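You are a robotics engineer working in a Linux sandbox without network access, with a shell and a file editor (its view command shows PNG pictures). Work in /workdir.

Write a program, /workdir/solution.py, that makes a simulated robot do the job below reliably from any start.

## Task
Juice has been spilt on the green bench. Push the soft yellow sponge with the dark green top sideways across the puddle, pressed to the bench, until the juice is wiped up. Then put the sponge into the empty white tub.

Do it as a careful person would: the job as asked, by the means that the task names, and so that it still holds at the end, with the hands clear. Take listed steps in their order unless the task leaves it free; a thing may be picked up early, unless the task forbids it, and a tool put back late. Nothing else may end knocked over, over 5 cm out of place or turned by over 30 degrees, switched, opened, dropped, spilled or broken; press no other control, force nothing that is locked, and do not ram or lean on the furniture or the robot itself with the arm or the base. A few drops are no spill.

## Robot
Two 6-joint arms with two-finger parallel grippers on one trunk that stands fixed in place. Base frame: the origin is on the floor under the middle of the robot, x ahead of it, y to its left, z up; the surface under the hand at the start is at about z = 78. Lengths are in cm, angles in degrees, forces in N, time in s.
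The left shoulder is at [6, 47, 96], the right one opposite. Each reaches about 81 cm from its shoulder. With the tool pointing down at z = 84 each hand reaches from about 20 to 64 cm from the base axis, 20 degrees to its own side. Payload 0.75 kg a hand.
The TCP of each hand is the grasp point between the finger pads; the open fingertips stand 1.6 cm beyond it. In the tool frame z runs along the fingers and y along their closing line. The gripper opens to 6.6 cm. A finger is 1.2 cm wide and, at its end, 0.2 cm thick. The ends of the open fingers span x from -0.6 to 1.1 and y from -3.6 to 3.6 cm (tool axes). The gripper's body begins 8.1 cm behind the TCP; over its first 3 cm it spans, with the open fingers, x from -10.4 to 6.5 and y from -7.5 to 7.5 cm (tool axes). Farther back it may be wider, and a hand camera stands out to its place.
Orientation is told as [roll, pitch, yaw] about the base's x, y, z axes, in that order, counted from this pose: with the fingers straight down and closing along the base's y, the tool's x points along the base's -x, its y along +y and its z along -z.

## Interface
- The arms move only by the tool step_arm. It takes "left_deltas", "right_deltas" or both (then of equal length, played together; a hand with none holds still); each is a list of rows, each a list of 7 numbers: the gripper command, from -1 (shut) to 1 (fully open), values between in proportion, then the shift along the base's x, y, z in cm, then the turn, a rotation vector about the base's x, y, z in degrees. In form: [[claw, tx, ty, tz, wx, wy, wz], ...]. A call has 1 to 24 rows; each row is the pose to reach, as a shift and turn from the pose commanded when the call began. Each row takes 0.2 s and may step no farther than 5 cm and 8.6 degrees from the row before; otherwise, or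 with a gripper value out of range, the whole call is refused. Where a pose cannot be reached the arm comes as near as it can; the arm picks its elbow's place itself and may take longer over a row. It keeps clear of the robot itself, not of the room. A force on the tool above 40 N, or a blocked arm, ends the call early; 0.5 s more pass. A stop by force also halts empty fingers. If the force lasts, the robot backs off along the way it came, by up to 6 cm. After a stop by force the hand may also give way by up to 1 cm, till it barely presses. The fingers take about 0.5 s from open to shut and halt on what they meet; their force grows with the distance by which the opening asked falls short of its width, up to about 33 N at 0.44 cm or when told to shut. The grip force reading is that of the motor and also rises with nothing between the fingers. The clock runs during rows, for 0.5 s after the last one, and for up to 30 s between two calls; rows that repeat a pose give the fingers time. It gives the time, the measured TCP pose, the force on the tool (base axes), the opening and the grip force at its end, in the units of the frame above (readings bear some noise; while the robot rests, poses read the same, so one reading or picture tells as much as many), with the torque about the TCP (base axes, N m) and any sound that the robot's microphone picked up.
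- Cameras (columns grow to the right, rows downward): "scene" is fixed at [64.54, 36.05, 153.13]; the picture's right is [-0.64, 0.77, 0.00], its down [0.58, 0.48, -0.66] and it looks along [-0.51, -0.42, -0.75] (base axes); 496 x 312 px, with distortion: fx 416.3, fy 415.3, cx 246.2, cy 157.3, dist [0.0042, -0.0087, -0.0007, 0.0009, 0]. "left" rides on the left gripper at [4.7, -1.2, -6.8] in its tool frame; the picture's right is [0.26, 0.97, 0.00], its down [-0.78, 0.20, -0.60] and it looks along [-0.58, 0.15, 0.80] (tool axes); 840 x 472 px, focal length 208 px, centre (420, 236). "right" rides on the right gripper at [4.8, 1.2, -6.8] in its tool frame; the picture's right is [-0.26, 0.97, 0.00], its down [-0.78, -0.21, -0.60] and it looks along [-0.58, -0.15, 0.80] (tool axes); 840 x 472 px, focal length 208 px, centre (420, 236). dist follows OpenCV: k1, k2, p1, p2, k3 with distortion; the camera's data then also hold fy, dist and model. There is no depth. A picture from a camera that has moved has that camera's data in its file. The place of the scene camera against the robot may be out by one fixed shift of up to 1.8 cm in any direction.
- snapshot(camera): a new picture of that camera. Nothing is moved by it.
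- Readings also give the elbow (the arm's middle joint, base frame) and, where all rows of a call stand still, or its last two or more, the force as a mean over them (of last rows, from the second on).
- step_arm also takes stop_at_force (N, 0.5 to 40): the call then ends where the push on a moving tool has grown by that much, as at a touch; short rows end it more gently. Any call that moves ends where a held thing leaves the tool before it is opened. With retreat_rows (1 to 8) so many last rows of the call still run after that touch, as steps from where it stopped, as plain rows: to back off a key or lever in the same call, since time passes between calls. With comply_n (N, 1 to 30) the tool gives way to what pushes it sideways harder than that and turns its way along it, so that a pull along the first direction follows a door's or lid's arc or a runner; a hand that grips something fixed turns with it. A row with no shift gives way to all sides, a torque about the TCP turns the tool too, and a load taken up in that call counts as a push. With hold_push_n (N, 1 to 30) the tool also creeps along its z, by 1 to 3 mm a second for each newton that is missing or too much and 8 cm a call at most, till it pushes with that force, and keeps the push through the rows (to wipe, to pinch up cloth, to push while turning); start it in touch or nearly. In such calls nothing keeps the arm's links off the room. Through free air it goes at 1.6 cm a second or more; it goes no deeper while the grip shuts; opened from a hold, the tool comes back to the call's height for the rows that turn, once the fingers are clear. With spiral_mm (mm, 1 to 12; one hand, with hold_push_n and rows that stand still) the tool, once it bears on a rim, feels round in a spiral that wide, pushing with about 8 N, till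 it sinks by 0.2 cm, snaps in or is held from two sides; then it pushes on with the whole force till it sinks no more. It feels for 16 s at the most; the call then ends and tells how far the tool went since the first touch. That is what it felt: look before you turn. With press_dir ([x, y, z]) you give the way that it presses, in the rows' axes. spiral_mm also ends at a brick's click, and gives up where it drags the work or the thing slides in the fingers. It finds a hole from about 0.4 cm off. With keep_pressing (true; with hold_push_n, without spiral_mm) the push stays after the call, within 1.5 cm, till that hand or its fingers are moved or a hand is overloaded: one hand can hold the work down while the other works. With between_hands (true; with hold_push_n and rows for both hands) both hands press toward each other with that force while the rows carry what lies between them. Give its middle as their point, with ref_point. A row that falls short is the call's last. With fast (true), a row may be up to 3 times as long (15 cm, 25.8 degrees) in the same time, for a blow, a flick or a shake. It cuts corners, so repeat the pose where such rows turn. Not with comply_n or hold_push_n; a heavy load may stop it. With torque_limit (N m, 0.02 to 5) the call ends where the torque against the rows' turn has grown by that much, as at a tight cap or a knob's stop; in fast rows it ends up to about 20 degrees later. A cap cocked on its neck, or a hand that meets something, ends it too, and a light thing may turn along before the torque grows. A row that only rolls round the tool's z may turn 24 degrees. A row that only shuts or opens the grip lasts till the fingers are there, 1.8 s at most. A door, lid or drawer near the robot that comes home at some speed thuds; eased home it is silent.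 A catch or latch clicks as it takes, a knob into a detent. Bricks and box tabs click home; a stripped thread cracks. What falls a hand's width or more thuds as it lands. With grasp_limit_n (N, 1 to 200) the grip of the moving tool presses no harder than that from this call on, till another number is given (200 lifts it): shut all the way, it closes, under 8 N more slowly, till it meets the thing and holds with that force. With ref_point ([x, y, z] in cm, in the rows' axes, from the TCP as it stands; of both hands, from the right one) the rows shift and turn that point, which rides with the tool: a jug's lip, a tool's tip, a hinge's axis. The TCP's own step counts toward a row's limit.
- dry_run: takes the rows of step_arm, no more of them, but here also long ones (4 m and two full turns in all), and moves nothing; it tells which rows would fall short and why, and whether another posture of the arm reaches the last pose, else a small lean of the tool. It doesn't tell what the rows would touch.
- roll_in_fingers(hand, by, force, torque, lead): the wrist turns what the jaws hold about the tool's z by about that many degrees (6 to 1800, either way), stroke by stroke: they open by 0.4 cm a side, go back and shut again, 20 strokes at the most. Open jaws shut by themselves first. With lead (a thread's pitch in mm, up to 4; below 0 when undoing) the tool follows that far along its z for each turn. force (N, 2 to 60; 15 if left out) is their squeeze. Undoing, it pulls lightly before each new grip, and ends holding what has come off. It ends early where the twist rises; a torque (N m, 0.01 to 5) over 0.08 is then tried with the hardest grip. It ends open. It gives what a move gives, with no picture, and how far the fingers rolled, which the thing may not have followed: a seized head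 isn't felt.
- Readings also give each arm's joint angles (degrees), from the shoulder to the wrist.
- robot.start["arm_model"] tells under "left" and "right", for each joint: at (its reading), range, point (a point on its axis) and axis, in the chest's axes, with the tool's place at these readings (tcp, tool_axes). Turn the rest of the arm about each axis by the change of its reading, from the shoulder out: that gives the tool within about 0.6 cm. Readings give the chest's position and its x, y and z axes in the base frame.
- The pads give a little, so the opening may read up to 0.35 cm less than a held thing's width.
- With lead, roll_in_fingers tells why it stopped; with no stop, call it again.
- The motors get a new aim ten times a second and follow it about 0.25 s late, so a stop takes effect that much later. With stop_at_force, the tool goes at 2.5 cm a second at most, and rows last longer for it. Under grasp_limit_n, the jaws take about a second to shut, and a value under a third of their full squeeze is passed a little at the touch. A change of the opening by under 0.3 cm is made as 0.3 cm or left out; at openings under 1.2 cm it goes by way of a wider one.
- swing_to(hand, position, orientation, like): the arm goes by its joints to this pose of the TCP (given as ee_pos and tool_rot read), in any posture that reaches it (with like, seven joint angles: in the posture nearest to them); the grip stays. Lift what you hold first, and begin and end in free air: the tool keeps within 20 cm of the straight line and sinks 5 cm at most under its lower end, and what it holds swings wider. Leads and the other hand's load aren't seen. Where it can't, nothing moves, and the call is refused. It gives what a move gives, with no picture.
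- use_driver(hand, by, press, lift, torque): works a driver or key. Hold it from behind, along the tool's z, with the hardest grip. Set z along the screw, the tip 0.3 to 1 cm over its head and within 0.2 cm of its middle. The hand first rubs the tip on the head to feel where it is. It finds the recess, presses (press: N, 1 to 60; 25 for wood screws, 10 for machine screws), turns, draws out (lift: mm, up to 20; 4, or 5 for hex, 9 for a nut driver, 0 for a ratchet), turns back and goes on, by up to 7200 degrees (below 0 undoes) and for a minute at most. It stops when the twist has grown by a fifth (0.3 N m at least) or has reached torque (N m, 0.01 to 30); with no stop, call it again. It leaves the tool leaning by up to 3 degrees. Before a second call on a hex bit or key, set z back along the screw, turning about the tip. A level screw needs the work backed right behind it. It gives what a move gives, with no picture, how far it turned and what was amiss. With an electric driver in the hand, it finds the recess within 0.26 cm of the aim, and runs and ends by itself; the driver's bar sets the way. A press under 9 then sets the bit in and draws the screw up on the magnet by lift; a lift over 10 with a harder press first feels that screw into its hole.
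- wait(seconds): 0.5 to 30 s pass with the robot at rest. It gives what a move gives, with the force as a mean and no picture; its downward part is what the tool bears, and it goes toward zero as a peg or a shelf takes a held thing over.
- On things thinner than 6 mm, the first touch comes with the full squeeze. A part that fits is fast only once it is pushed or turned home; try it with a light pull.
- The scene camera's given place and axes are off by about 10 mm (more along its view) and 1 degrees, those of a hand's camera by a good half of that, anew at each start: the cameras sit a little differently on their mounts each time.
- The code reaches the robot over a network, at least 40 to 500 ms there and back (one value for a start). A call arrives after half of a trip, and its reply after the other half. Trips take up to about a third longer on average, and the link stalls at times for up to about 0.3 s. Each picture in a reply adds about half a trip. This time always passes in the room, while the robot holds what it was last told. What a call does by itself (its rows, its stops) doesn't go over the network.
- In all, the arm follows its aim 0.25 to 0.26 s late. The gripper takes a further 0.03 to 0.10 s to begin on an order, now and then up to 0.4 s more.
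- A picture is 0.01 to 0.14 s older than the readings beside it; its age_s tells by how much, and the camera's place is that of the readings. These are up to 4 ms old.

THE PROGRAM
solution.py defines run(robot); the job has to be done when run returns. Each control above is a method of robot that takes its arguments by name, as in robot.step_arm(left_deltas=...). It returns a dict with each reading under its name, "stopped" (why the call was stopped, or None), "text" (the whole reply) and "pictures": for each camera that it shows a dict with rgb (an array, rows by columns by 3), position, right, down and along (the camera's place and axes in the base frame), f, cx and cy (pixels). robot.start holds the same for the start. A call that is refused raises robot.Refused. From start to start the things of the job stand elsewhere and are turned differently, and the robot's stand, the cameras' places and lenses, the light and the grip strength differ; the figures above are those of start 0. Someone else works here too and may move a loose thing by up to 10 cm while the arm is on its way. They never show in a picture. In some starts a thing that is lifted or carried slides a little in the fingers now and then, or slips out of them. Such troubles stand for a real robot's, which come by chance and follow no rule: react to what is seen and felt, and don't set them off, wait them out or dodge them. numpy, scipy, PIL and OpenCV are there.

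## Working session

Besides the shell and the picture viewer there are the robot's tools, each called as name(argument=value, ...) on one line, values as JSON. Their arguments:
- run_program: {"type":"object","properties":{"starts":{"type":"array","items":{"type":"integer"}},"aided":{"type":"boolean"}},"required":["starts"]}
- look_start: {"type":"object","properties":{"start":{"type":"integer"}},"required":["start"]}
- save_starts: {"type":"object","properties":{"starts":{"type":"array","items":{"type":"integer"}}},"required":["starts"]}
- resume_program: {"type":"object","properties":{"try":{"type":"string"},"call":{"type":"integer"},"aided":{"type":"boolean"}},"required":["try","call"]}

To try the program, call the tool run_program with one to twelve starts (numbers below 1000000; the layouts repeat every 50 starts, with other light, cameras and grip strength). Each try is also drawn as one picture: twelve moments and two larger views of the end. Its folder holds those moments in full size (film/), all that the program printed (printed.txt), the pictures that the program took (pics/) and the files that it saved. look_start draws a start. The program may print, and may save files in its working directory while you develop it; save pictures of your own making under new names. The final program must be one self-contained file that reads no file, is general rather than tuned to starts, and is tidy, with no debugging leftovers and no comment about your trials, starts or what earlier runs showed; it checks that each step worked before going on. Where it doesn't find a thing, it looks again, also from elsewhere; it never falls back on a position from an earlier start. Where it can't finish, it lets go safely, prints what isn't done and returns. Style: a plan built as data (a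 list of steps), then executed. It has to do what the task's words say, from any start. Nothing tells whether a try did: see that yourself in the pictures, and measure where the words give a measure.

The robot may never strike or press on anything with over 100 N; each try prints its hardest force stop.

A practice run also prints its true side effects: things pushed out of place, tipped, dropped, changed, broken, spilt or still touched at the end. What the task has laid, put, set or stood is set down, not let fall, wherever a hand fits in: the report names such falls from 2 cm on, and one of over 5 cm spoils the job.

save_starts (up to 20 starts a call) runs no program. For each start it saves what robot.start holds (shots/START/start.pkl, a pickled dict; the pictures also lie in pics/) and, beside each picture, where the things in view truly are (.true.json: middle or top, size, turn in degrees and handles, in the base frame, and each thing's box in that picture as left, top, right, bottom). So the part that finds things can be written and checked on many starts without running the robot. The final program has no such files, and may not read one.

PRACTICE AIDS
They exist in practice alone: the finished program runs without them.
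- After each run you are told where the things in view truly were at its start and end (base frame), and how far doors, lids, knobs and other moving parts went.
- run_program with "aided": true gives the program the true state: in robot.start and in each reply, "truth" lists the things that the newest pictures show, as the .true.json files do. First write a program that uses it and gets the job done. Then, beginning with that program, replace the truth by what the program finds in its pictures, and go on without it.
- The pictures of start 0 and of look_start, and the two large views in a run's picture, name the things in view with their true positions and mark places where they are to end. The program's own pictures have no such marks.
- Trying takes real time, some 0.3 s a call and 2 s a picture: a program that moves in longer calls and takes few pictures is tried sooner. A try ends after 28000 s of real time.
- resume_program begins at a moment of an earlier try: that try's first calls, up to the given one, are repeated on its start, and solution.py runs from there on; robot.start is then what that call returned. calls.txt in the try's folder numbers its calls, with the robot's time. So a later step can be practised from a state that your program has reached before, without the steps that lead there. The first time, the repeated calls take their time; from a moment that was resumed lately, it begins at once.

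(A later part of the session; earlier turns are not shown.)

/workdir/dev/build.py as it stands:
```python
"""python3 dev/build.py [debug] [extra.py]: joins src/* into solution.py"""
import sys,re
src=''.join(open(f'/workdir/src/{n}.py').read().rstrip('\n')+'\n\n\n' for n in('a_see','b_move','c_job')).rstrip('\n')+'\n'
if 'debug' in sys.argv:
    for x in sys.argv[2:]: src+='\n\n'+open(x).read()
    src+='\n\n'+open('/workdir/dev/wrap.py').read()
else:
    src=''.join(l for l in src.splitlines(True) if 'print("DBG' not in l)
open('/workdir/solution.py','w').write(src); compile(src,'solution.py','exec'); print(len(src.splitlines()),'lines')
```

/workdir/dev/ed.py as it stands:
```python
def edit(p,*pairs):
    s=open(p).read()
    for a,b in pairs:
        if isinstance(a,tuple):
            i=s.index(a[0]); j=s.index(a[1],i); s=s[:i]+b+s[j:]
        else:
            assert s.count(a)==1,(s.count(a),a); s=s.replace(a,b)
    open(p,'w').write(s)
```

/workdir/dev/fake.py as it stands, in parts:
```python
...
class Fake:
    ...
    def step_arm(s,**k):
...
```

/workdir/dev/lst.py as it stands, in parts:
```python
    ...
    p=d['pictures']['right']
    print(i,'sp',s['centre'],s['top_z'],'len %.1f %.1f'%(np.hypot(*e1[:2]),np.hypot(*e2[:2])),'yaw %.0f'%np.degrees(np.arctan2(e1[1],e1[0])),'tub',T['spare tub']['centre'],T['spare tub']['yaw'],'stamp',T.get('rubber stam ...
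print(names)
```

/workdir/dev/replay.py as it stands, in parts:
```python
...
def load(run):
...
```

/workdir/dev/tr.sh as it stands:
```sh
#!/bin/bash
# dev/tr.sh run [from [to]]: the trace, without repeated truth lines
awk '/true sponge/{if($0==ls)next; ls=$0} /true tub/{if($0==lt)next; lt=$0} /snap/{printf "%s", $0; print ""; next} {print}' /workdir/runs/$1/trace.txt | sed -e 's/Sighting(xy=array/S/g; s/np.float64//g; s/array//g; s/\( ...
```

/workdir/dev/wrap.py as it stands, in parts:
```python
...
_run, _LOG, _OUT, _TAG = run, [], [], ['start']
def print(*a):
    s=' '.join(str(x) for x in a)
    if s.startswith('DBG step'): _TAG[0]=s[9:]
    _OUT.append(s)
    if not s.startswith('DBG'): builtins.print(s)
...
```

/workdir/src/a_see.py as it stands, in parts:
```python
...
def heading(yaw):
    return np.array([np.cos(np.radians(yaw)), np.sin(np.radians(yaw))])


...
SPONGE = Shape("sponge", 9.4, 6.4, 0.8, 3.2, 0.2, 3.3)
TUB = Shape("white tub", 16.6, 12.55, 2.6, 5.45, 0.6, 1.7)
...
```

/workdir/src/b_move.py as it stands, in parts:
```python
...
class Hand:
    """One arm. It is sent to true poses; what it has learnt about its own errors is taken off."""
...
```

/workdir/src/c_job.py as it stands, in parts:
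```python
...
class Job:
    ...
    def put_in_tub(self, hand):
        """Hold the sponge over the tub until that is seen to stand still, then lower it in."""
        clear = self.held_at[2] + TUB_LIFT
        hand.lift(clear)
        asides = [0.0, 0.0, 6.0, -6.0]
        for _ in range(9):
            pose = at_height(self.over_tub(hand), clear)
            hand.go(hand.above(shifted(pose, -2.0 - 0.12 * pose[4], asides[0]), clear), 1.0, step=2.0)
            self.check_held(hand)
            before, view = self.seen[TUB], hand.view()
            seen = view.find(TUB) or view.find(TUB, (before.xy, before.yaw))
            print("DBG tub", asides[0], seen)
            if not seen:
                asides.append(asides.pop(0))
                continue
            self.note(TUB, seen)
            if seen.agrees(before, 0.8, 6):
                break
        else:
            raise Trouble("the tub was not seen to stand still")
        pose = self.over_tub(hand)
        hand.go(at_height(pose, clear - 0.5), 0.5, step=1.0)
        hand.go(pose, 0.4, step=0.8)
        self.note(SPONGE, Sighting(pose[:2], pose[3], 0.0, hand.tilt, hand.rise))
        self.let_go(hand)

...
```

View /workdir/dev/m0.png

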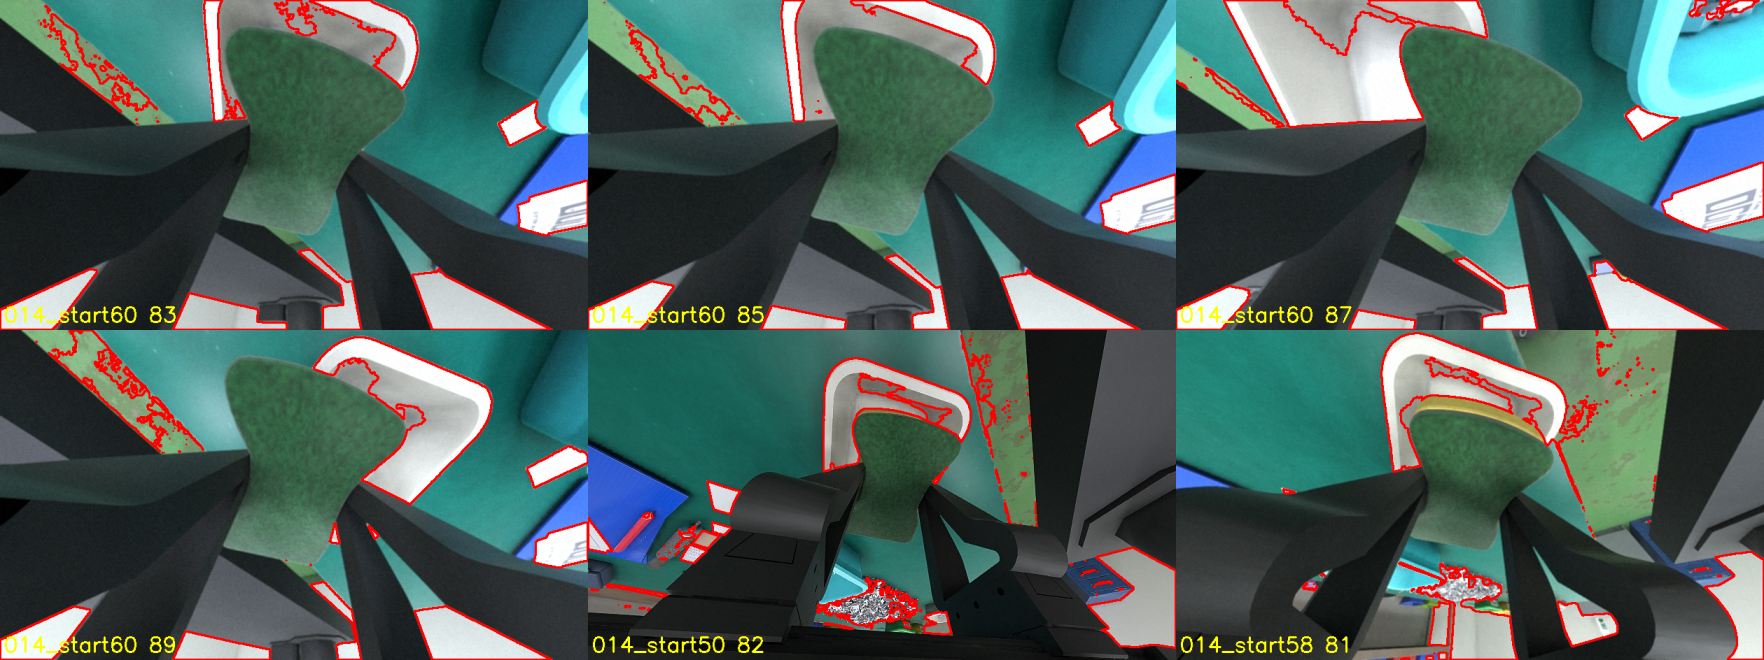

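```bash
cd /workdir && for r in 010_start0 010_start3 010_start1; do echo $r; W=140 dev/tr.sh $r | grep -v "DBG\|true sponge" | head -14; done; echo; W=140 dev/tr.sh 007_start0 "#39 " "#43 " | grep -v "DBG"; cat dev/x_tub.py | head -30
```

```text
010_start0
 true tub [35.2 17.9 80.7] yaw 39.0
 #1 snap left
 #2 t2.4 l n7 d[ 5.01 -0.73 -12.12] -> [36.11 16.06 97.79] rot [-0.9 0.5 -45.5] F [1.2 -2.3 5.8] w 6.60 g 0.2 
 #3 snap left
 #4 t5.8 l n13 d[ -0.34 2.22 -11.38] -> [35.82 18.18 86.58] rot [2.0 -2.1 32.2] F [4.0 -2.5 5.7] w 6.60 g 0.0 
 true tub [34.5 12.0 80.7] yaw 40.0
 #5 snap left
 #6 t7.1 l n3 d[0. 0. 0.] -> [35.77 18.24 86.32] rot [2.0 -2.1 32.2] F [4.1 -4.7 5.2] w 3.66 g 0.1 
 true tub [34.2 9.7 80.7] yaw 40.0
 #7 t9.1 l n7 d[-0.1 -0.26 -4.75] -> [35.75 17.8 81.75] rot [0.5 -0.6 32.8] F [2.4 -4.9 6.2] w 3.66 g 0.2 
 true tub [34.3 9.7 81.0] yaw 40.0
 #8 t9.8 l n1 d[ 0.23 0.35 -0.19] -> [35.93 18.08 81.6] rot [0.9 -1.4 32.1] F [2.4 -5.0 6.6] w 3.66 g 0.4 
 true tub [34.5 10.0 81.1] yaw 40.0
 #9 t11.0 l n3 d[0. 0. 0.] -> [35.91 18.24 81.43] rot [1.1 -1.3 32.0] F [-3.8 0.8 2.9] w 6.58 g 0.2 
010_start3
 true tub [35.2 18.0 80.7] yaw 163.0
 #1 snap left
 #2 t2.4 l n7 d[ 3.69 3.04 -4.86] -> [35.97 17.32 97.99] rot [-1.0 0.6 -44.5] F [1.5 -3.4 6.4] w 6.60 g 0.1 
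 #3 snap left
 #4 t4.3 l n5 d[ -0.78 0.63 -11.47] -> [35.42 18.06 86.62] rot [0.5 -0.2 -18.6] F [2.9 -2.6 6.2] w 6.60 g 0.0 
 true tub [36.0 12.4 80.7] yaw 164.0
 #5 snap left
 true tub [36.1 12.1 80.7] yaw 164.0
 #6 t5.8 l n3 d[0. 0. 0.] -> [35.46 18.0 86.51] rot [0.4 -0.4 -18.6] F [3.3 -2.5 5.6] w 3.60 g 0.0 
 true tub [36.6 8.4 80.7] yaw 165.0
 #7 t7.8 l n7 d[-0.17 -0.16 -4.81] -> [35.36 18.11 81.94] rot [-0.6 -0.2 -17.7] F [4.0 -1.0 8.0] w 3.55 g 0.1 
 true tub [36.6 7.9 80.7] yaw 165.0
 #8 t8.7 l n1 d[ 0.41 -0.63 0.1 ] -> [35.28 17.86 81.45] rot [0.0 -0.1 -18.4] F [-9.5 11.6 3.3] w 3.58 g 0.0 
 true tub [36.5 7.4 80.7] yaw 166.0
010_start1
 true tub [36.4 27.6 80.7] yaw -106.0
 #1 snap left
 #2 t1.9 l n5 d[-3.6 4.92 -3.81] -> [36.72 28.05 97.96] rot [-0.5 0.6 -31.5] F [13.6 -8.1 2.5] w 6.60 g 0.1 
 #3 snap left
 #4 t5.2 l n12 d[ -0.21 -0.12 -12.06] -> [36.58 28.02 87.08] rot [-3.3 2.2 -105.9] F [3.2 -0.9 6.6] w 6.60 g 0.1 
 #5 snap left
 #6 t6.8 l n3 d[0. 0. 0.] -> [36.49 28.01 86.75] rot [-3.3 2.2 -106.3] F [-5.2 4.3 1.3] w 3.60 g 0.0 
 #7 t8.7 l n7 d[ 0.15 -0.03 -4.66] -> [36.78 27.98 82.36] rot [-1.9 2.8 -106.2] F [2.9 -1.3 7.4] w 3.60 g 0.0 
 #8 t10.5 l n3 d[0. 0. 0.] -> [36.79 27.97 82.23] rot [-1.8 2.8 -106.2] F [-0.7 0.1 3.0] w 6.60 g 0.0 
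 #9 t11.9 l n3 d[0. 0. 0.] -> [36.7 27.98 82.13] rot [-1.8 2.8 -106.1] F [4.8 -2.3 3.8] w 3.60 g 0.0 
 #10 t12.7 l n1 d[ 0.01 -0.03 -0.66] -> [36.57 28.05 81.51] rot [-2.5 3.0 -106.2] F [-4.6 3.5 4.4] w 3.60 g 0.0 
 #11 t14.7 l n3 d[0. 0. 0.] -> [36.48 28.06 81.48] rot [-2.8 2.9 -106.2] F [-1.1 -0.3 -0.1] w 6.60 g 0.2 
 #12 t16.5 l n3 d[0. 0. 0.] -> [36.52 28.11 81.49] rot [-2.8 3.1 -106.3] F [-1.1 1.5 -0.7] w 3.60 g 0.1 
 #13 t17.3 l n1 d[ 0.19 -0.17 -0.62] -> [36.99 27.86 81.08] rot [-1.1 2.9 -105.7] F [2.5 -1.4 5.7] w 3.60 g 0.1 

 #39 t41.5 r n4 d[0.09 0.05 5.03] -> [36.41 -11.6 87.0] rot [10.9 2.4 110.1] F [0.5 -0.8 -8.5] w 6.60 g 0.0 
 #40 t44.5 r n16 d[ 0.34 18.52 -0.71] -> [36.93 3.34 93.3] rot [-1.1 -3.3 47.7] F [-6.6 -12.1 0.0] w 6.60 g 0.1 right hand out of reach appr
 #41 t45.7 r n3 d[-0.05 3.61 -5.56] -> [36.76 5.55 89.59] rot [-1.9 -6.5 37.1] F [-0.7 -2.9 4.6] w 6.60 g 0.2 right hand out of reach approa
 true tub [33.3 23.1 80.7] yaw 35.0
 #42 t46.4 r n1 d[ 0.15 1.44 -1.85] -> [36.78 5.76 88.61] rot [-1.9 -6.5 36.4] F [2.0 1.4 2.1] w 6.60 g 0.1 right hand out of reach approach
def run(robot):
    job=Job(robot); hand=job.hands['left']
    T=lambda n:[t for t in hand.readings['truth'] if t['name']==n][0]
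    job.find_tub(hand); tub=job.seen[TUB]; t0=np.array(T('spare tub')['centre'][:2])
    p=hand.pose_along(tub.xy,BENCH_Z+9,tub.yaw); along=heading(p[3]); across=heading(p[3]+90)
    def tubstate():
        t=T('spare tub'); d=np.array(t['centre'][:2])-t0; q=hand.pose
        return '[hand %.1f %.1f tip %.1f w %.2f | tub %.1f %.1f z%.1f yaw %.0f]'%((q[:2]-tub.xy)@along,(q[:2]-tub.xy)@across,q[2]-BENCH_Z-1.6,hand.read('grip_width'),d@along,d@across,t['centre'][2],t['yaw'])
    hand.travel(p,0.5); hand.view(); print('DBG T lean',p[4],'off',tub.xy-t0,tubstate())
    for h in (2.6,2.0,1.4):
        hand.set_opening(3.6); hand.go(at_height(p,BENCH_Z+h+1.6),0.3,step=0.7); hand.set_opening(6.6); print('DBG T open',h,tubstate())
    hand.set_opening(3.6); hand.go(at_height(p,BENCH_Z+2.6+1.6),0.3,step=0.7); hand.set_opening(6.6)
    for d in (2,3,4,5,6,0,-2,-3,-4,-5,-6,0):
        hand.follow([make_pose(p[:2]+d*along,BENCH_Z+2.6+1.6,*p[3:])],step=0.5); print('DBG T slide',d,tubstate())
    hand.lift(TRAVEL_Z)
    hand=job.hands['right']; job.park(job.hands['left'])
    job.find_sponge(hand); job.hover_over_sponge(hand); hand.lift(HOVER_Z)
    def true():
        t=T('sponge'); cc=np.array(t['corners'])[:,:2]
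        e=max([cc[1]-cc[0]+cc[2]-cc[3],cc[2]-cc[1]+cc[3]-cc[0]],key=np.linalg.norm)
        return np.array(t['centre'][:2]),bearing(e),t['top_z']-81.2,t['centre'][2]-79.6
    c,y,_,_=true(); off=job.seen[SPONGE].xy-c; dy=wrap(job.seen[SPONGE].yaw-y,180); home=c
    for k,(shift,drop,slide) in enumerate(((0,1.7,0),(2,0.6,4),(0,1.7,0),(3,0.6,3),(0,1.7,0),(2,0.9,4),(0,0.6,6),(2,1.7,0),(3,0.9,3),(2,0.6,4))):
        c0,y,top,_=true()
        if top>0.3: print('DBG E still hooked'); break
        hover=hand.pose_along(c0+off,HOVER_Z,y+dy,spare=2.5); across=heading(hover[3]+90); along=heading(hover[3]); side=1 if (c0-home)@across>=0 else -1
        hover[:2]-=shift*along
        def finger_at(gap, depth, roll, side, base=hover):
            pose = make_pose(base[:2] + side * (3.3 + gap) * across, SPONGE_TOP - depth, base[3], base[4], -side * roll)
            pose[:3] -= tool_axes(pose) @ [0, side * FULL_OPENING / 2, FINGER_TIP]
```

```bash
cd /workdir && cat > dev/slips.py <<'EOF'
import sys,pickle,numpy as np,os
from scipy.spatial.transform import Rotation as R
np.set_printoptions(suppress=True,precision=1)
for run in sys.argv[1:]:
    L=pickle.load(open(f'{run}/log.pkl','rb')); rel={'left':[], 'right':[]}
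    for t,k,n,x in L[1:]:
        if not k: continue
        s='left' if 'left_deltas' in k else 'right'
        th=[a for a in x.get('truth') or [] if a['name']=='sponge']
        if th and x[s+'_grip_width']<4.5 and x[s+'_gripper_force']>1:
            rel[s].append(R.from_euler('xyz',x[s+'_tool_rot'],degrees=True).inv().apply(np.array(th[0]['centre'])-x[s+'_ee_pos']))
    print(os.path.basename(run),*[f'{s[0]} {np.ptp(np.array(v),axis=0)}' for s,v in rel.items() if v],end=' | ')
EOF
python3 dev/slips.py runs/01[234]*
```

```text
012_start12 l [0.6 0.3 0.5] r [0.4 0.5 1. ] | 012_start14 l [0.1 0.1 0.2] r [0.7 0.4 1.1] | 012_start5 l [0.2 0.1 0.5] r [0.3 0.6 1.2] | 012_start9 l [0.2 0.3 0.4] r [0.5 0.8 1.4] | 013_start1 l [0.1 0.6 0.2] r [0.4 0.9 0.6] | 013_start13 l [0.1 0.2 0.5] r [0.3 0.8 1. ] | 013_start18 l [0.1 0.5 0.3] r [0.3 1.  1.2] | 013_start2 l [0.6 0.3 0.6] r [0.3 0.5 0.6] | 013_start59 l [0.2 0.2 0.3] r [0.4 0.8 1.6] | 013_start62 l [0.6 0.3 0.6] r [0.3 0.6 1.2] | 014_start50 l [0.8 0.2 0.5] r [0.3 0.7 1.4] | 014_start53 l [0.1 0.1 0.5] r [0.3 0.5 1. ] | 014_start54 l [0.2 0.4 0.4] r [0.2 0.6 1. ] | 014_start56 l [0.2 0.2 0.3] r [0.3 0.7 0.9] | 014_start58 l [1.5 0.3 0.7] r [0.2 0.8 1. ] | 014_start60 l [0.2 0.2 0.5] r [0.9 0.4 1.1] | 014_start61 l [0.1 0.2 0.6] r [0.7 1.  1.4] | 014_start65 l [0.1 0.1 0.3] r [0.3 0.4 0.8] | 014_start66 l [0.3 0.3 0.4] r [0.6 0.6 1. ] | 014_start67 l [0.3 0.3 0.5] r [0.3 0.9 0.9] | 
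```

```bash
cd /workdir && python3 - <<'EOF'
import sys,pickle; sys.path.insert(0,'dev')
from ed import edit
edit('src/c_job.py',
('''        asides = [0.0, 0.0, 6.0, -6.0]
''','''        asides = list(np.sign(hand.shoulder[1]) * np.array([0.0, -6.0, 6.0]))
'''))
F={50:'slip_wipe',53:'slip_tub',54:'tub_fwd',56:'tub_side',58:'sponge_off',60:'slip_relay',65:'poor_wipe',66:'slip_tub2'}
keys={tuple(pickle.load(open(f'runs/014_start{s}/log.pkl','rb'))[0][3]['left_ee_pos']):f for s,f in F.items()}
open('dev/x_faults.py','w').write('FAULTS=%r\n'%keys+'''
_plain_run=run
def run(robot):
    fault=min(FAULTS.items(),key=lambda kv:np.linalg.norm(np.array(kv[0])-robot.start['left_ee_pos']))[1]; print('FAULT',fault); done=[]
    follow=Hand.follow
    def slipping(self,waypoints,step=3.0,**o):
        goal=waypoints[-1]; here=self.pose
        tag={'slip_wipe':'wipe','slip_relay':'set the','slip_tub':'put the','slip_tub2':'put the'}.get(fault)
        if tag and not done and _TAG[0].startswith(tag) and self.holds and not o and np.linalg.norm(goal[:2]-here[:2])>6:
            done.append(1); share={'slip_tub':0.62,'slip_tub2':0.8}.get(fault,0.5)
            mid=(waypoints[1] if len(waypoints)==3 else here+share*(goal-here))
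            follow(self,[mid],step); w=self.opening
            for op in (6.6,6.6,w,w): robot.step_arm(**{self.side+'_deltas':[[2*op/6.6-1,0,0,0,0,0,0]]*2})
            waypoints=[goal]
        return follow(self,waypoints,step,**o)
    Hand.follow=slipping
    over=Job.over_tub
    def over_tub(self,hand):
        if fault.startswith('tub_') and not done:
            done.append(1); p=over(self,hand); t=self.seen[TUB]
            t.xy=t.xy-(9.5*heading(p[3]) if fault=='tub_fwd' else 9*heading(p[3]-70))
        return over(self,hand)
    Job.over_tub=over_tub
    hover=Job.hover_over_sponge
    def hover2(self,hand):
        if fault=='sponge_off' and hand.side not in done:
            done.append(hand.side); self.seen[SPONGE].xy=self.seen[SPONGE].xy+(np.array([4,-9]) if hand.side=='right' else np.array([-7,4]))
        return hover(self,hand)
    Job.hover_over_sponge=hover2
    lanes=Job.lanes
    def lanes2(self,yaw):
        L=lanes(self,yaw)
        if fault=='poor_wipe' and not done: done.append(1); return [L[0]-5.5*heading(yaw)]
        return L
    Job.lanes=lanes2
    _plain_run(robot)
''')
EOF
python3 dev/build.py debug dev/x_faults.py
```

```text
1138 lines
```

run_program(starts=[50,53,54,56,58,60,65,66], aided=true)

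```text
start 50: the program ran to its end; ended at 181 s after 129 calls; force stops 0; side effects: none; picture: runs/015_start50/film.png
truly, at the start (base frame, cm): sponge middle [36.5, -14.4, 79.6]; spare tub middle [35.2, 17.9, 80.7], turned 39.0 degrees; hinge lug middle [57.9, 18.1, 79.2], turned -18.0 degrees; hinge lug middle [59.0, 17.7, 79.5], turned 93.0 degrees; hinge lug middle [58.1, 22.5, 80.3], turned -43.0 degrees; hinge lug middle [58.4, 21.6, 79.4], turned 1.0 degrees; hinge lug middle [59.0, 18.2, 79.8], turned 178.0 degrees; hinge lug middle [59.6, 19.8, 79.8], turned 20.0 degrees; turquoise parts tub middle [59.7, 25.8, 81.7], turned 82.0 degrees; hinge lug middle [60.5, 17.3, 79.7], turned 99.0 degrees; hinge lug middle [58.9, 22.6, 78.6], turned 169.0 degrees; white paper scrap middle [59.5, 9.5, 78.1], its own corners [[63.5, 8.6, 78.0], [61.4, 13.2, 78.0], [55.5, 10.4, 78.0], [57.6, 5.9, 78.0]], 100% lying open; rubber stamp middle [54.0, -20.0, 81.9], turned -90.0 degrees; hinge lug middle [58.8, 24.7, 79.6], turned -165.0 degrees; hinge lug middle [58.4, 25.8, 79.2], turned -86.0 degrees; hinge lug middle [59.4, 25.1, 79.2], turned -164.0 degrees
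truly, at the end (base frame, cm): sponge middle [35.5, 18.4, 80.0]; spare tub middle [34.6, 17.8, 80.7], turned 38.0 degrees; rubber stamp middle [54.0, -20.0, 81.9], turned -90.0 degrees; ink pad middle [54.6, -34.0, 78.9], turned 90.0 degrees; hinge lug middle [59.0, 30.8, 79.8], turned -39.0 degrees; turquoise parts tub middle [59.7, 25.8, 81.7], turned 82.0 degrees; hinge lug middle [60.1, 31.3, 79.2], turned -72.0 degrees; hinge lug middle [57.9, 18.1, 79.2], turned -18.0 degrees; hinge lug middle [60.7, 32.4, 79.7], turned 171.0 degrees; hinge lug middle [60.5, 34.2, 79.8], turned -125.0 degrees; hinge lug middle [59.6, 19.8, 79.8], turned 20.0 degrees; hinge lug middle [59.0, 18.2, 79.8], turned 178.0 degrees; hinge lug middle [59.0, 17.7, 79.5], turned 93.0 degrees; ink pad lid middle [62.0, -34.0, 79.5], turned to 180.0 degrees (shut 0.0, open 180.0); hinge lug middle [60.5, 17.3, 79.7], turned 99.0 degrees; hinge lug middle [62.2, 18.5, 78.5], turned 28.0 degrees
truly, parts that move: ink pad lid turns from 0 (shut) to 180 (open) degrees: 180 at the start, 180 to 180 on the way, 180 at the end
FAULT slip_wipe
Could not wipe the juice up: the sponge is not in the right hand.
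The juice is wiped up and the sponge is in the tub.

start 53: the program ran to its end; ended at 314 s after 307 calls; force stops 0; side effects: none; picture: runs/015_start53/film.png
truly, at the start (base frame, cm): sponge middle [32.5, -23.6, 79.6]; spare tub middle [35.2, 18.0, 80.7], turned 163.0 degrees; hinge lug middle [54.2, 19.3, 79.8], turned 56.0 degrees; rubber stamp middle [54.0, -20.0, 81.9], turned -90.0 degrees; hinge lug middle [54.2, 21.0, 79.4], turned -39.0 degrees; hinge lug middle [54.8, 25.5, 79.2], turned 116.0 degrees; hinge lug middle [55.8, 20.7, 79.2], turned 178.0 degrees; hinge lug middle [55.7, 22.9, 79.2], turned 125.0 degrees; hinge lug middle [55.8, 26.1, 80.1], turned -62.0 degrees; hinge lug middle [57.9, 18.1, 79.2], turned -18.0 degrees; hinge lug middle [54.7, 27.3, 78.6], turned -112.0 degrees; hinge lug middle [59.0, 17.7, 79.5], turned 93.0 degrees; hinge lug middle [58.1, 22.4, 80.3], turned -43.0 degrees; hinge lug middle [58.4, 21.5, 79.4], turned 1.0 degrees; hinge lug middle [59.0, 18.1, 79.8], turned 178.0 degrees; hinge lug middle [56.8, 25.2, 78.5], turned -178.0 degrees
truly, at the end (base frame, cm): sponge middle [26.5, 4.5, 79.6]; spare tub middle [35.2, 18.0, 80.7], turned 163.0 degrees; white paper scrap middle [59.5, 9.5, 78.1], its own corners [[63.5, 8.6, 78.0], [61.4, 13.1, 78.0], [55.5, 10.4, 78.0], [57.6, 5.9, 78.0]], 100% lying open; hinge lug middle [54.2, 19.3, 79.8], turned 56.0 degrees; hinge lug middle [59.0, 17.7, 79.5], turned 93.0 degrees; hinge lug middle [57.9, 18.1, 79.2], turned -18.0 degrees; hinge lug middle [55.8, 20.7, 79.2], turned 178.0 degrees; hinge lug middle [54.2, 21.0, 79.4], turned -39.0 degrees; hinge lug middle [59.0, 18.1, 79.8], turned 178.0 degrees; hinge lug middle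 [59.7, 19.7, 79.8], turned 20.0 degrees; hinge lug middle [55.7, 22.9, 79.2], turned 125.0 degrees; hinge lug middle [58.4, 21.5, 79.4], turned 1.0 degrees; hinge lug middle [62.2, 18.5, 78.5], turned 28.0 degrees; hinge lug middle [58.1, 22.4, 80.3], turned -43.0 degrees; hinge lug middle [54.8, 25.5, 79.2], turned 116.0 degrees; rubber stamp middle [54.0, -20.0, 81.9], turned -90.0 degrees
truly, parts that move: ink pad lid turns from 0 (shut) to 180 (open) degrees: 180 at the start, 180 to 180 on the way, 180 at the end
FAULT slip_tub
Could not put the sponge into the tub: the sponge is not in the left hand.
Could not find the sponge again: the sponge was not found.
Could not find the sponge again: the sponge was not found.
Could not find the sponge again: the sponge was not found.
Could not find the sponge again: the sponge was not found.
Could not find the sponge again: the sponge was not found.
Could not find the sponge again: the sponge was not found.
Could not find the sponge again: the sponge was not found.
Could not find the sponge again: the sponge was not found.
Could not find the sponge again: the sponge was not found.
Could not find the sponge again: the sponge was not found.
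Giving up. Not done: find the sponge again; take the sponge up; put the sponge into the tub; check that the sponge is in the tub; withdraw.

start 54: the program ran to its end; ended at 153 s after 99 calls; force stops 0; side effects: none; picture: runs/015_start54/film.png
truly, at the start (base frame, cm): sponge middle [34.2, -20.3, 79.6]; spare tub middle [37.4, 18.7, 80.7], turned -129.0 degrees; rubber stamp middle [54.0, -20.0, 81.9], turned -90.0 degrees; ink pad middle [54.6, -34.0, 78.9], turned 90.0 degrees
truly, at the end (base frame, cm): sponge middle [36.7, 18.2, 80.0]; spare tub middle [37.6, 18.8, 80.7], turned -129.0 degrees; rubber stamp middle [54.0, -20.0, 81.9], turned -90.0 degrees; ink pad middle [54.6, -34.0, 78.9], turned 90.0 degrees; turquoise parts tub middle [59.7, 25.8, 81.7], turned 82.0 degrees; hinge lug middle [59.0, 30.8, 79.8], turned -39.0 degrees; hinge lug middle [58.5, 33.6, 78.5], turned -130.0 degrees; hinge lug middle [58.4, 25.8, 79.2], turned -86.0 degrees; hinge lug middle [60.0, 29.4, 79.4], turned -65.0 degrees; hinge lug middle [60.1, 31.3, 79.2], turned -72.0 degrees; hinge lug middle [57.9, 18.1, 79.2], turned -18.0 degrees; hinge lug middle [60.7, 32.4, 79.7], turned 171.0 degrees; hinge lug middle [60.5, 34.2, 79.8], turned -125.0 degrees; hinge lug middle [59.6, 19.8, 79.8], turned 20.0 degrees; hinge lug middle [59.0, 18.2, 79.8], turned 178.0 degrees; hinge lug middle [59.0, 17.7, 79.5], turned 93.0 degrees
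truly, parts that move: ink pad lid turns from 0 (shut) to 180 (open) degrees: 180 at the start, 180 to 180 on the way, 180 at the end
FAULT tub_fwd
The juice is wiped up and the sponge is in the tub.

start 56: the program ran to its end; ended at 128 s after 100 calls; force stops 0; side effects: none; picture: runs/015_start56/film.png
truly, at the start (base frame, cm): sponge middle [31.4, -21.3, 79.6]; spare tub middle [35.5, 15.6, 80.7], turned -93.0 degrees; rubber stamp middle [54.0, -25.0, 81.9], turned -90.0 degrees; hinge lug middle [58.1, 17.4, 80.3], turned -43.0 degrees; hinge lug middle [58.4, 16.5, 79.4], turned 1.0 degrees; hinge lug middle [59.0, 13.1, 79.8], turned 178.0 degrees; white paper scrap middle [59.5, 4.5, 78.1], its own corners [[63.5, 3.6, 78.0], [61.4, 8.1, 78.0], [55.5, 5.4, 78.0], [57.6, 0.9, 78.0]], 100% lying open; hinge lug middle [59.7, 14.7, 79.8], turned 20.0 degrees; hinge lug middle [58.9, 17.6, 78.6], turned 169.0 degrees; turquoise parts tub middle [59.7, 20.8, 81.7], turned 82.0 degrees; hinge lug middle [58.8, 19.7, 79.6], turned -165.0 degrees
truly, at the end (base frame, cm): sponge middle [35.8, 15.1, 80.0]; spare tub middle [35.7, 15.7, 80.7], turned -93.0 degrees; rubber stamp middle [54.0, -25.0, 81.9], turned -90.0 degrees; hinge lug middle [56.0, 24.5, 80.0], turned 118.0 degrees; ink pad middle [54.6, -39.0, 78.9], turned 90.0 degrees; hinge lug middle [58.6, 28.5, 78.5], turned -130.0 degrees; turquoise parts tub middle [59.7, 20.8, 81.7], turned 82.0 degrees; hinge lug middle [60.1, 26.3, 79.2], turned -72.0 degrees; hinge lug middle [60.6, 29.2, 79.8], turned -125.0 degrees; hinge lug middle [60.7, 27.4, 79.7], turned 171.0 degrees; hinge lug middle [58.4, 16.5, 79.4], turned 1.0 degrees; hinge lug middle [57.9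, 13.1, 79.2], turned -18.0 degrees; hinge lug middle [59.7, 44.6, 79.3], turned 98.0 degrees; hinge lug middle [59.7, 14.7, 79.8], turned 20.0 degrees; hinge lug middle [63.1, 40.8, 79.2], turned 4.0 degrees; hinge lug middle [60.9, 41.8, 79.0], turned 142.0 degrees
truly, parts that move: ink pad lid turns from 0 (shut) to 180 (open) degrees: 180 at the start, 180 to 180 on the way, 180 at the end
FAULT tub_side
The juice is wiped up and the sponge is in the tub.

start 58: the program ran to its end; ended at 131 s after 100 calls; force stops 0; side effects: none; picture: runs/015_start58/film.png
truly, at the start (base frame, cm): sponge middle [38.9, -12.7, 79.6]; spare tub middle [36.9, 13.3, 80.7], turned -144.0 degrees; hinge lug middle [59.2, 16.0, 79.4], turned -39.0 degrees; hinge lug middle [59.8, 20.5, 79.2], turned 116.0 degrees; rubber stamp middle [59.0, -25.0, 81.9], turned -90.0 degrees; hinge lug middle [60.8, 21.1, 80.1], turned -62.0 degrees; hinge lug middle [59.7, 22.3, 78.6], turned -112.0 degrees; hinge lug middle [60.7, 17.9, 79.2], turned 125.0 degrees; hinge lug middle [59.2, 25.0, 79.7], turned 165.0 degrees; hinge lug middle [61.0, 24.5, 80.0], turned 118.0 degrees; hinge lug middle [63.1, 17.4, 80.3], turned -43.0 degrees; hinge lug middle [61.8, 20.2, 78.5], turned -178.0 degrees; hinge lug middle [63.4, 16.5, 79.4], turned 1.0 degrees; hinge lug middle [61.5, 23.0, 78.6], turned 100.0 degrees; hinge lug middle [60.6, 26.7, 79.9], turned -76.0 degrees; turquoise parts tub middle [64.7, 20.8, 81.7], turned 82.0 degrees
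truly, at the end (base frame, cm): sponge middle [37.1, 14.0, 80.0]; spare tub middle [36.4, 13.3, 80.7], turned -145.0 degrees; rubber stamp middle [59.0, -25.0, 81.9], turned -90.0 degrees; hinge lug middle [59.2, 25.0, 79.7], turned 165.0 degrees; hinge lug middle [61.0, 29.8, 78.9], turned -92.0 degrees; hinge lug middle [59.7, 22.3, 78.6], turned -112.0 degrees; hinge lug middle [60.6, 26.7, 79.9], turned -76.0 degrees; hinge lug middle [61.0, 24.5, 80.0], turned 118.0 degrees; ink pad middle [59.6, -39.0, 78.9], turned 90.0 degrees; hinge lug middle [60.8, 21.1, 80.1], turned -62.0 degrees; hinge lug middle [59.8, 20.5, 79.2], turned 116.0 degrees; hinge lug middle [61.4, 25.0, 79.2], turned -140.0 degrees; hinge lug middle [61.5, 23.0, 78.6], turned 100.0 degrees; hinge lug middle [59.2, 16.0, 79.4], turned -39.0 degrees; hinge lug middle [63.6, 28.5, 78.5], turned -130.0 degrees; hinge lug middle [64.1, 25.8, 79.8], turned -39.0 degrees
truly, parts that move: ink pad lid turns from 0 (shut) to 180 (open) degrees: 180 at the start, 180 to 180 on the way, 180 at the end
FAULT sponge_off
The juice is wiped up and the sponge is in the tub.

start 60: the program ran to its end; ended at 242 s after 136 calls; force stops 0; side effects: none; picture: runs/015_start60/film.png
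truly, at the start (base frame, cm): sponge middle [33.9, -17.8, 79.6]; spare tub middle [35.9, 17.0, 80.7], turned 47.0 degrees; rubber stamp middle [54.0, -25.0, 81.9], turned -90.0 degrees; ink pad middle [54.6, -39.0, 78.9], turned 90.0 degrees; hinge lug middle [54.8, 20.5, 79.2], turned 116.0 degrees; hinge lug middle [55.8, 21.1, 80.1], turned -62.0 degrees; hinge lug middle [58.1, 17.4, 80.3], turned -43.0 degrees; hinge lug middle [56.0, 24.5, 80.0], turned 118.0 degrees; ink pad lid middle [62.0, -39.0, 79.5], turned to 180.0 degrees (shut 0.0, open 180.0); hinge lug middle [59.0, 12.7, 79.5], turned 93.0 degrees; hinge lug middle [56.8, 20.2, 78.5], turned -178.0 degrees; hinge lug middle [56.5, 23.0, 78.6], turned 100.0 degrees; hinge lug middle [59.0, 13.1, 79.8], turned 178.0 degrees; hinge lug middle [59.7, 14.7, 79.8], turned 20.0 degrees; turquoise parts tub middle [59.7, 20.8, 81.7], turned 82.0 degrees; hinge lug middle [58.9, 17.6, 78.6], turned 169.0 degrees
truly, at the end (base frame, cm): sponge middle [35.3, 16.2, 80.0]; spare tub middle [35.9, 17.1, 80.7], turned 48.0 degrees; rubber stamp middle [54.0, -25.0, 81.9], turned -90.0 degrees; hinge lug middle [56.0, 24.5, 80.0], turned 118.0 degrees; hinge lug middle [56.5, 23.0, 78.6], turned 100.0 degrees; ink pad middle [54.6, -39.0, 78.9], turned 90.0 degrees; hinge lug middle [58.6, 28.5, 78.5], turned -130.0 degrees; hinge lug middle [59.1, 25.8, 79.8], turned -39.0 degrees; turquoise parts tub middle [59.7, 20.8, 81.7], turned 82.0 degrees; hinge lug middle [58.4, 20.8, 79.2], turned -86.0 degrees; hinge lug middle [60.0, 24.4, 79.4], turned -65.0 degrees; hinge lug middle [58.1, 17.4, 80.3], turned -43.0 degrees; hinge lug middle [60.1, 26.3, 79.2], turned -72.0 degrees; hinge lug middle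 [60.6, 29.2, 79.8], turned -125.0 degrees; hinge lug middle [60.7, 27.4, 79.7], turned 171.0 degrees; hinge lug middle [58.4, 16.5, 79.4], turned 1.0 degrees
truly, parts that move: ink pad lid turns from 0 (shut) to 180 (open) degrees: 180 at the start, 180 to 180 on the way, 180 at the end
FAULT slip_relay
Could not set the sponge down: the sponge is not in the right hand.
The juice is wiped up and the sponge is in the tub.

start 65: the program ran to its end; ended at 205 s after 139 calls; force stops 0; side effects: none; picture: runs/015_start65/film.png
truly, at the start (base frame, cm): sponge middle [32.2, -15.9, 79.6]; spare tub middle [31.7, 14.6, 80.7], turned -67.0 degrees; hinge lug middle [54.2, 19.3, 79.8], turned 56.0 degrees; hinge lug middle [54.2, 21.0, 79.4], turned -39.0 degrees; hinge lug middle [54.8, 25.5, 79.2], turned 116.0 degrees; hinge lug middle [55.8, 26.1, 80.1], turned -62.0 degrees; hinge lug middle [55.7, 22.9, 79.2], turned 125.0 degrees; hinge lug middle [55.8, 20.7, 79.2], turned 178.0 degrees; hinge lug middle [54.7, 27.3, 78.6], turned -112.0 degrees; hinge lug middle [58.1, 22.4, 80.3], turned -43.0 degrees; hinge lug middle [54.2, 30.0, 79.7], turned 165.0 degrees; hinge lug middle [57.9, 18.1, 79.2], turned -18.0 degrees; hinge lug middle [56.0, 29.5, 80.0], turned 118.0 degrees; hinge lug middle [56.8, 25.2, 78.5], turned -178.0 degrees; hinge lug middle [58.4, 21.5, 79.4], turned 1.0 degrees; hinge lug middle [59.0, 17.7, 79.5], turned 93.0 degrees
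truly, at the end (base frame, cm): sponge middle [32.1, 14.0, 80.0]; spare tub middle [31.8, 14.7, 80.7], turned -67.0 degrees; hinge lug middle [54.2, 30.0, 79.7], turned 165.0 degrees; hinge lug middle [54.7, 27.3, 78.6], turned -112.0 degrees; hinge lug middle [54.8, 25.5, 79.2], turned 116.0 degrees; hinge lug middle [55.8, 26.1, 80.1], turned -62.0 degrees; hinge lug middle [56.0, 29.5, 80.0], turned 118.0 degrees; hinge lug middle [56.0, 34.8, 78.9], turned -92.0 degrees; hinge lug middle [55.6, 31.7, 79.9], turned -76.0 degrees; hinge lug middle [54.2, 21.0, 79.4], turned -39.0 degrees; hinge lug middle [54.2, 19.3, 79.8], turned 56.0 degrees; rubber stamp middle [54.0, -20.0, 81.9], turned -90.0 degrees; ink pad middle [54.6, -34.0, 78.9], turned 90.0 degrees; hinge lug middle [56.5, 28.0, 78.6], turned 100.0 degrees; hinge lug middle [56.4, 30.0, 79.2], turned -140.0 degrees; hinge lug middle [55.7, 22.9, 79.2], turned 125.0 degrees
truly, parts that move: ink pad lid turns from 0 (shut) to 180 (open) degrees: 180 at the start, 180 to 180 on the way, 180 at the end
FAULT poor_wipe
Could not check that the bench is dry: some juice is left.
The juice is wiped up and the sponge is in the tub.

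start 66: the program ran to its end; ended at 169 s after 103 calls; force stops 0; side effects: none; picture: runs/015_start66/film.png
truly, at the start (base frame, cm): sponge middle [37.2, -24.1, 79.6]; spare tub middle [32.1, 16.6, 80.7], turned -55.0 degrees; hinge lug middle [54.2, 14.4, 79.8], turned 56.0 degrees; hinge lug middle [54.4, 13.1, 78.6], turned 59.0 degrees; hinge lug middle [54.2, 16.0, 79.4], turned -39.0 degrees; hinge lug middle [54.8, 20.5, 79.2], turned 116.0 degrees; hinge lug middle [55.8, 21.1, 80.1], turned -62.0 degrees; hinge lug middle [55.7, 17.9, 79.2], turned 125.0 degrees; hinge lug middle [55.8, 15.7, 79.2], turned 178.0 degrees; hinge lug middle [57.9, 13.1, 79.2], turned -18.0 degrees; hinge lug middle [58.1, 17.5, 80.3], turned -43.0 degrees; hinge lug middle [58.4, 16.6, 79.4], turned 1.0 degrees; hinge lug middle [59.0, 12.7, 79.5], turned 93.0 degrees; hinge lug middle [59.0, 13.2, 79.8], turned 178.0 degrees; hinge lug middle [59.7, 14.8, 79.8], turned 20.0 degrees; turquoise parts tub middle [59.7, 20.8, 81.7], turned 82.0 degrees
truly, at the end (base frame, cm): sponge middle [33.0, 15.2, 80.0]; spare tub middle [32.1, 16.6, 80.7], turned -55.0 degrees; rubber stamp middle [54.0, -25.0, 81.9], turned -90.0 degrees; ink pad middle [54.6, -39.0, 78.9], turned 90.0 degrees; hinge lug middle [56.0, 29.8, 78.9], turned -92.0 degrees; hinge lug middle [55.8, 21.1, 80.1], turned -62.0 degrees; hinge lug middle [54.8, 20.5, 79.2], turned 116.0 degrees; hinge lug middle [54.2, 16.0, 79.4], turned -39.0 degrees; hinge lug middle [54.2, 14.4, 79.8], turned 56.0 degrees; hinge lug middle [55.7, 17.9, 79.2], turned 125.0 degrees; turquoise parts tub middle [59.7, 20.8, 81.7], turned 82.0 degrees; hinge lug middle [58.1, 17.5, 80.3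], turned -43.0 degrees; hinge lug middle [54.4, 13.1, 78.6], turned 59.0 degrees; hinge lug middle [55.8, 15.7, 79.2], turned 178.0 degrees; hinge lug middle [60.5, 29.2, 79.8], turned -125.0 degrees; hinge lug middle [60.7, 27.4, 79.7], turned 171.0 degrees
truly, parts that move: ink pad lid turns from 0 (shut) to 180 (open) degrees: 180 at the start, 180 to 180 on the way, 180 at the end
FAULT slip_tub2
Could not put the sponge into the tub: the sponge is not in the left hand.
The juice is wiped up and the sponge is in the tub.
```

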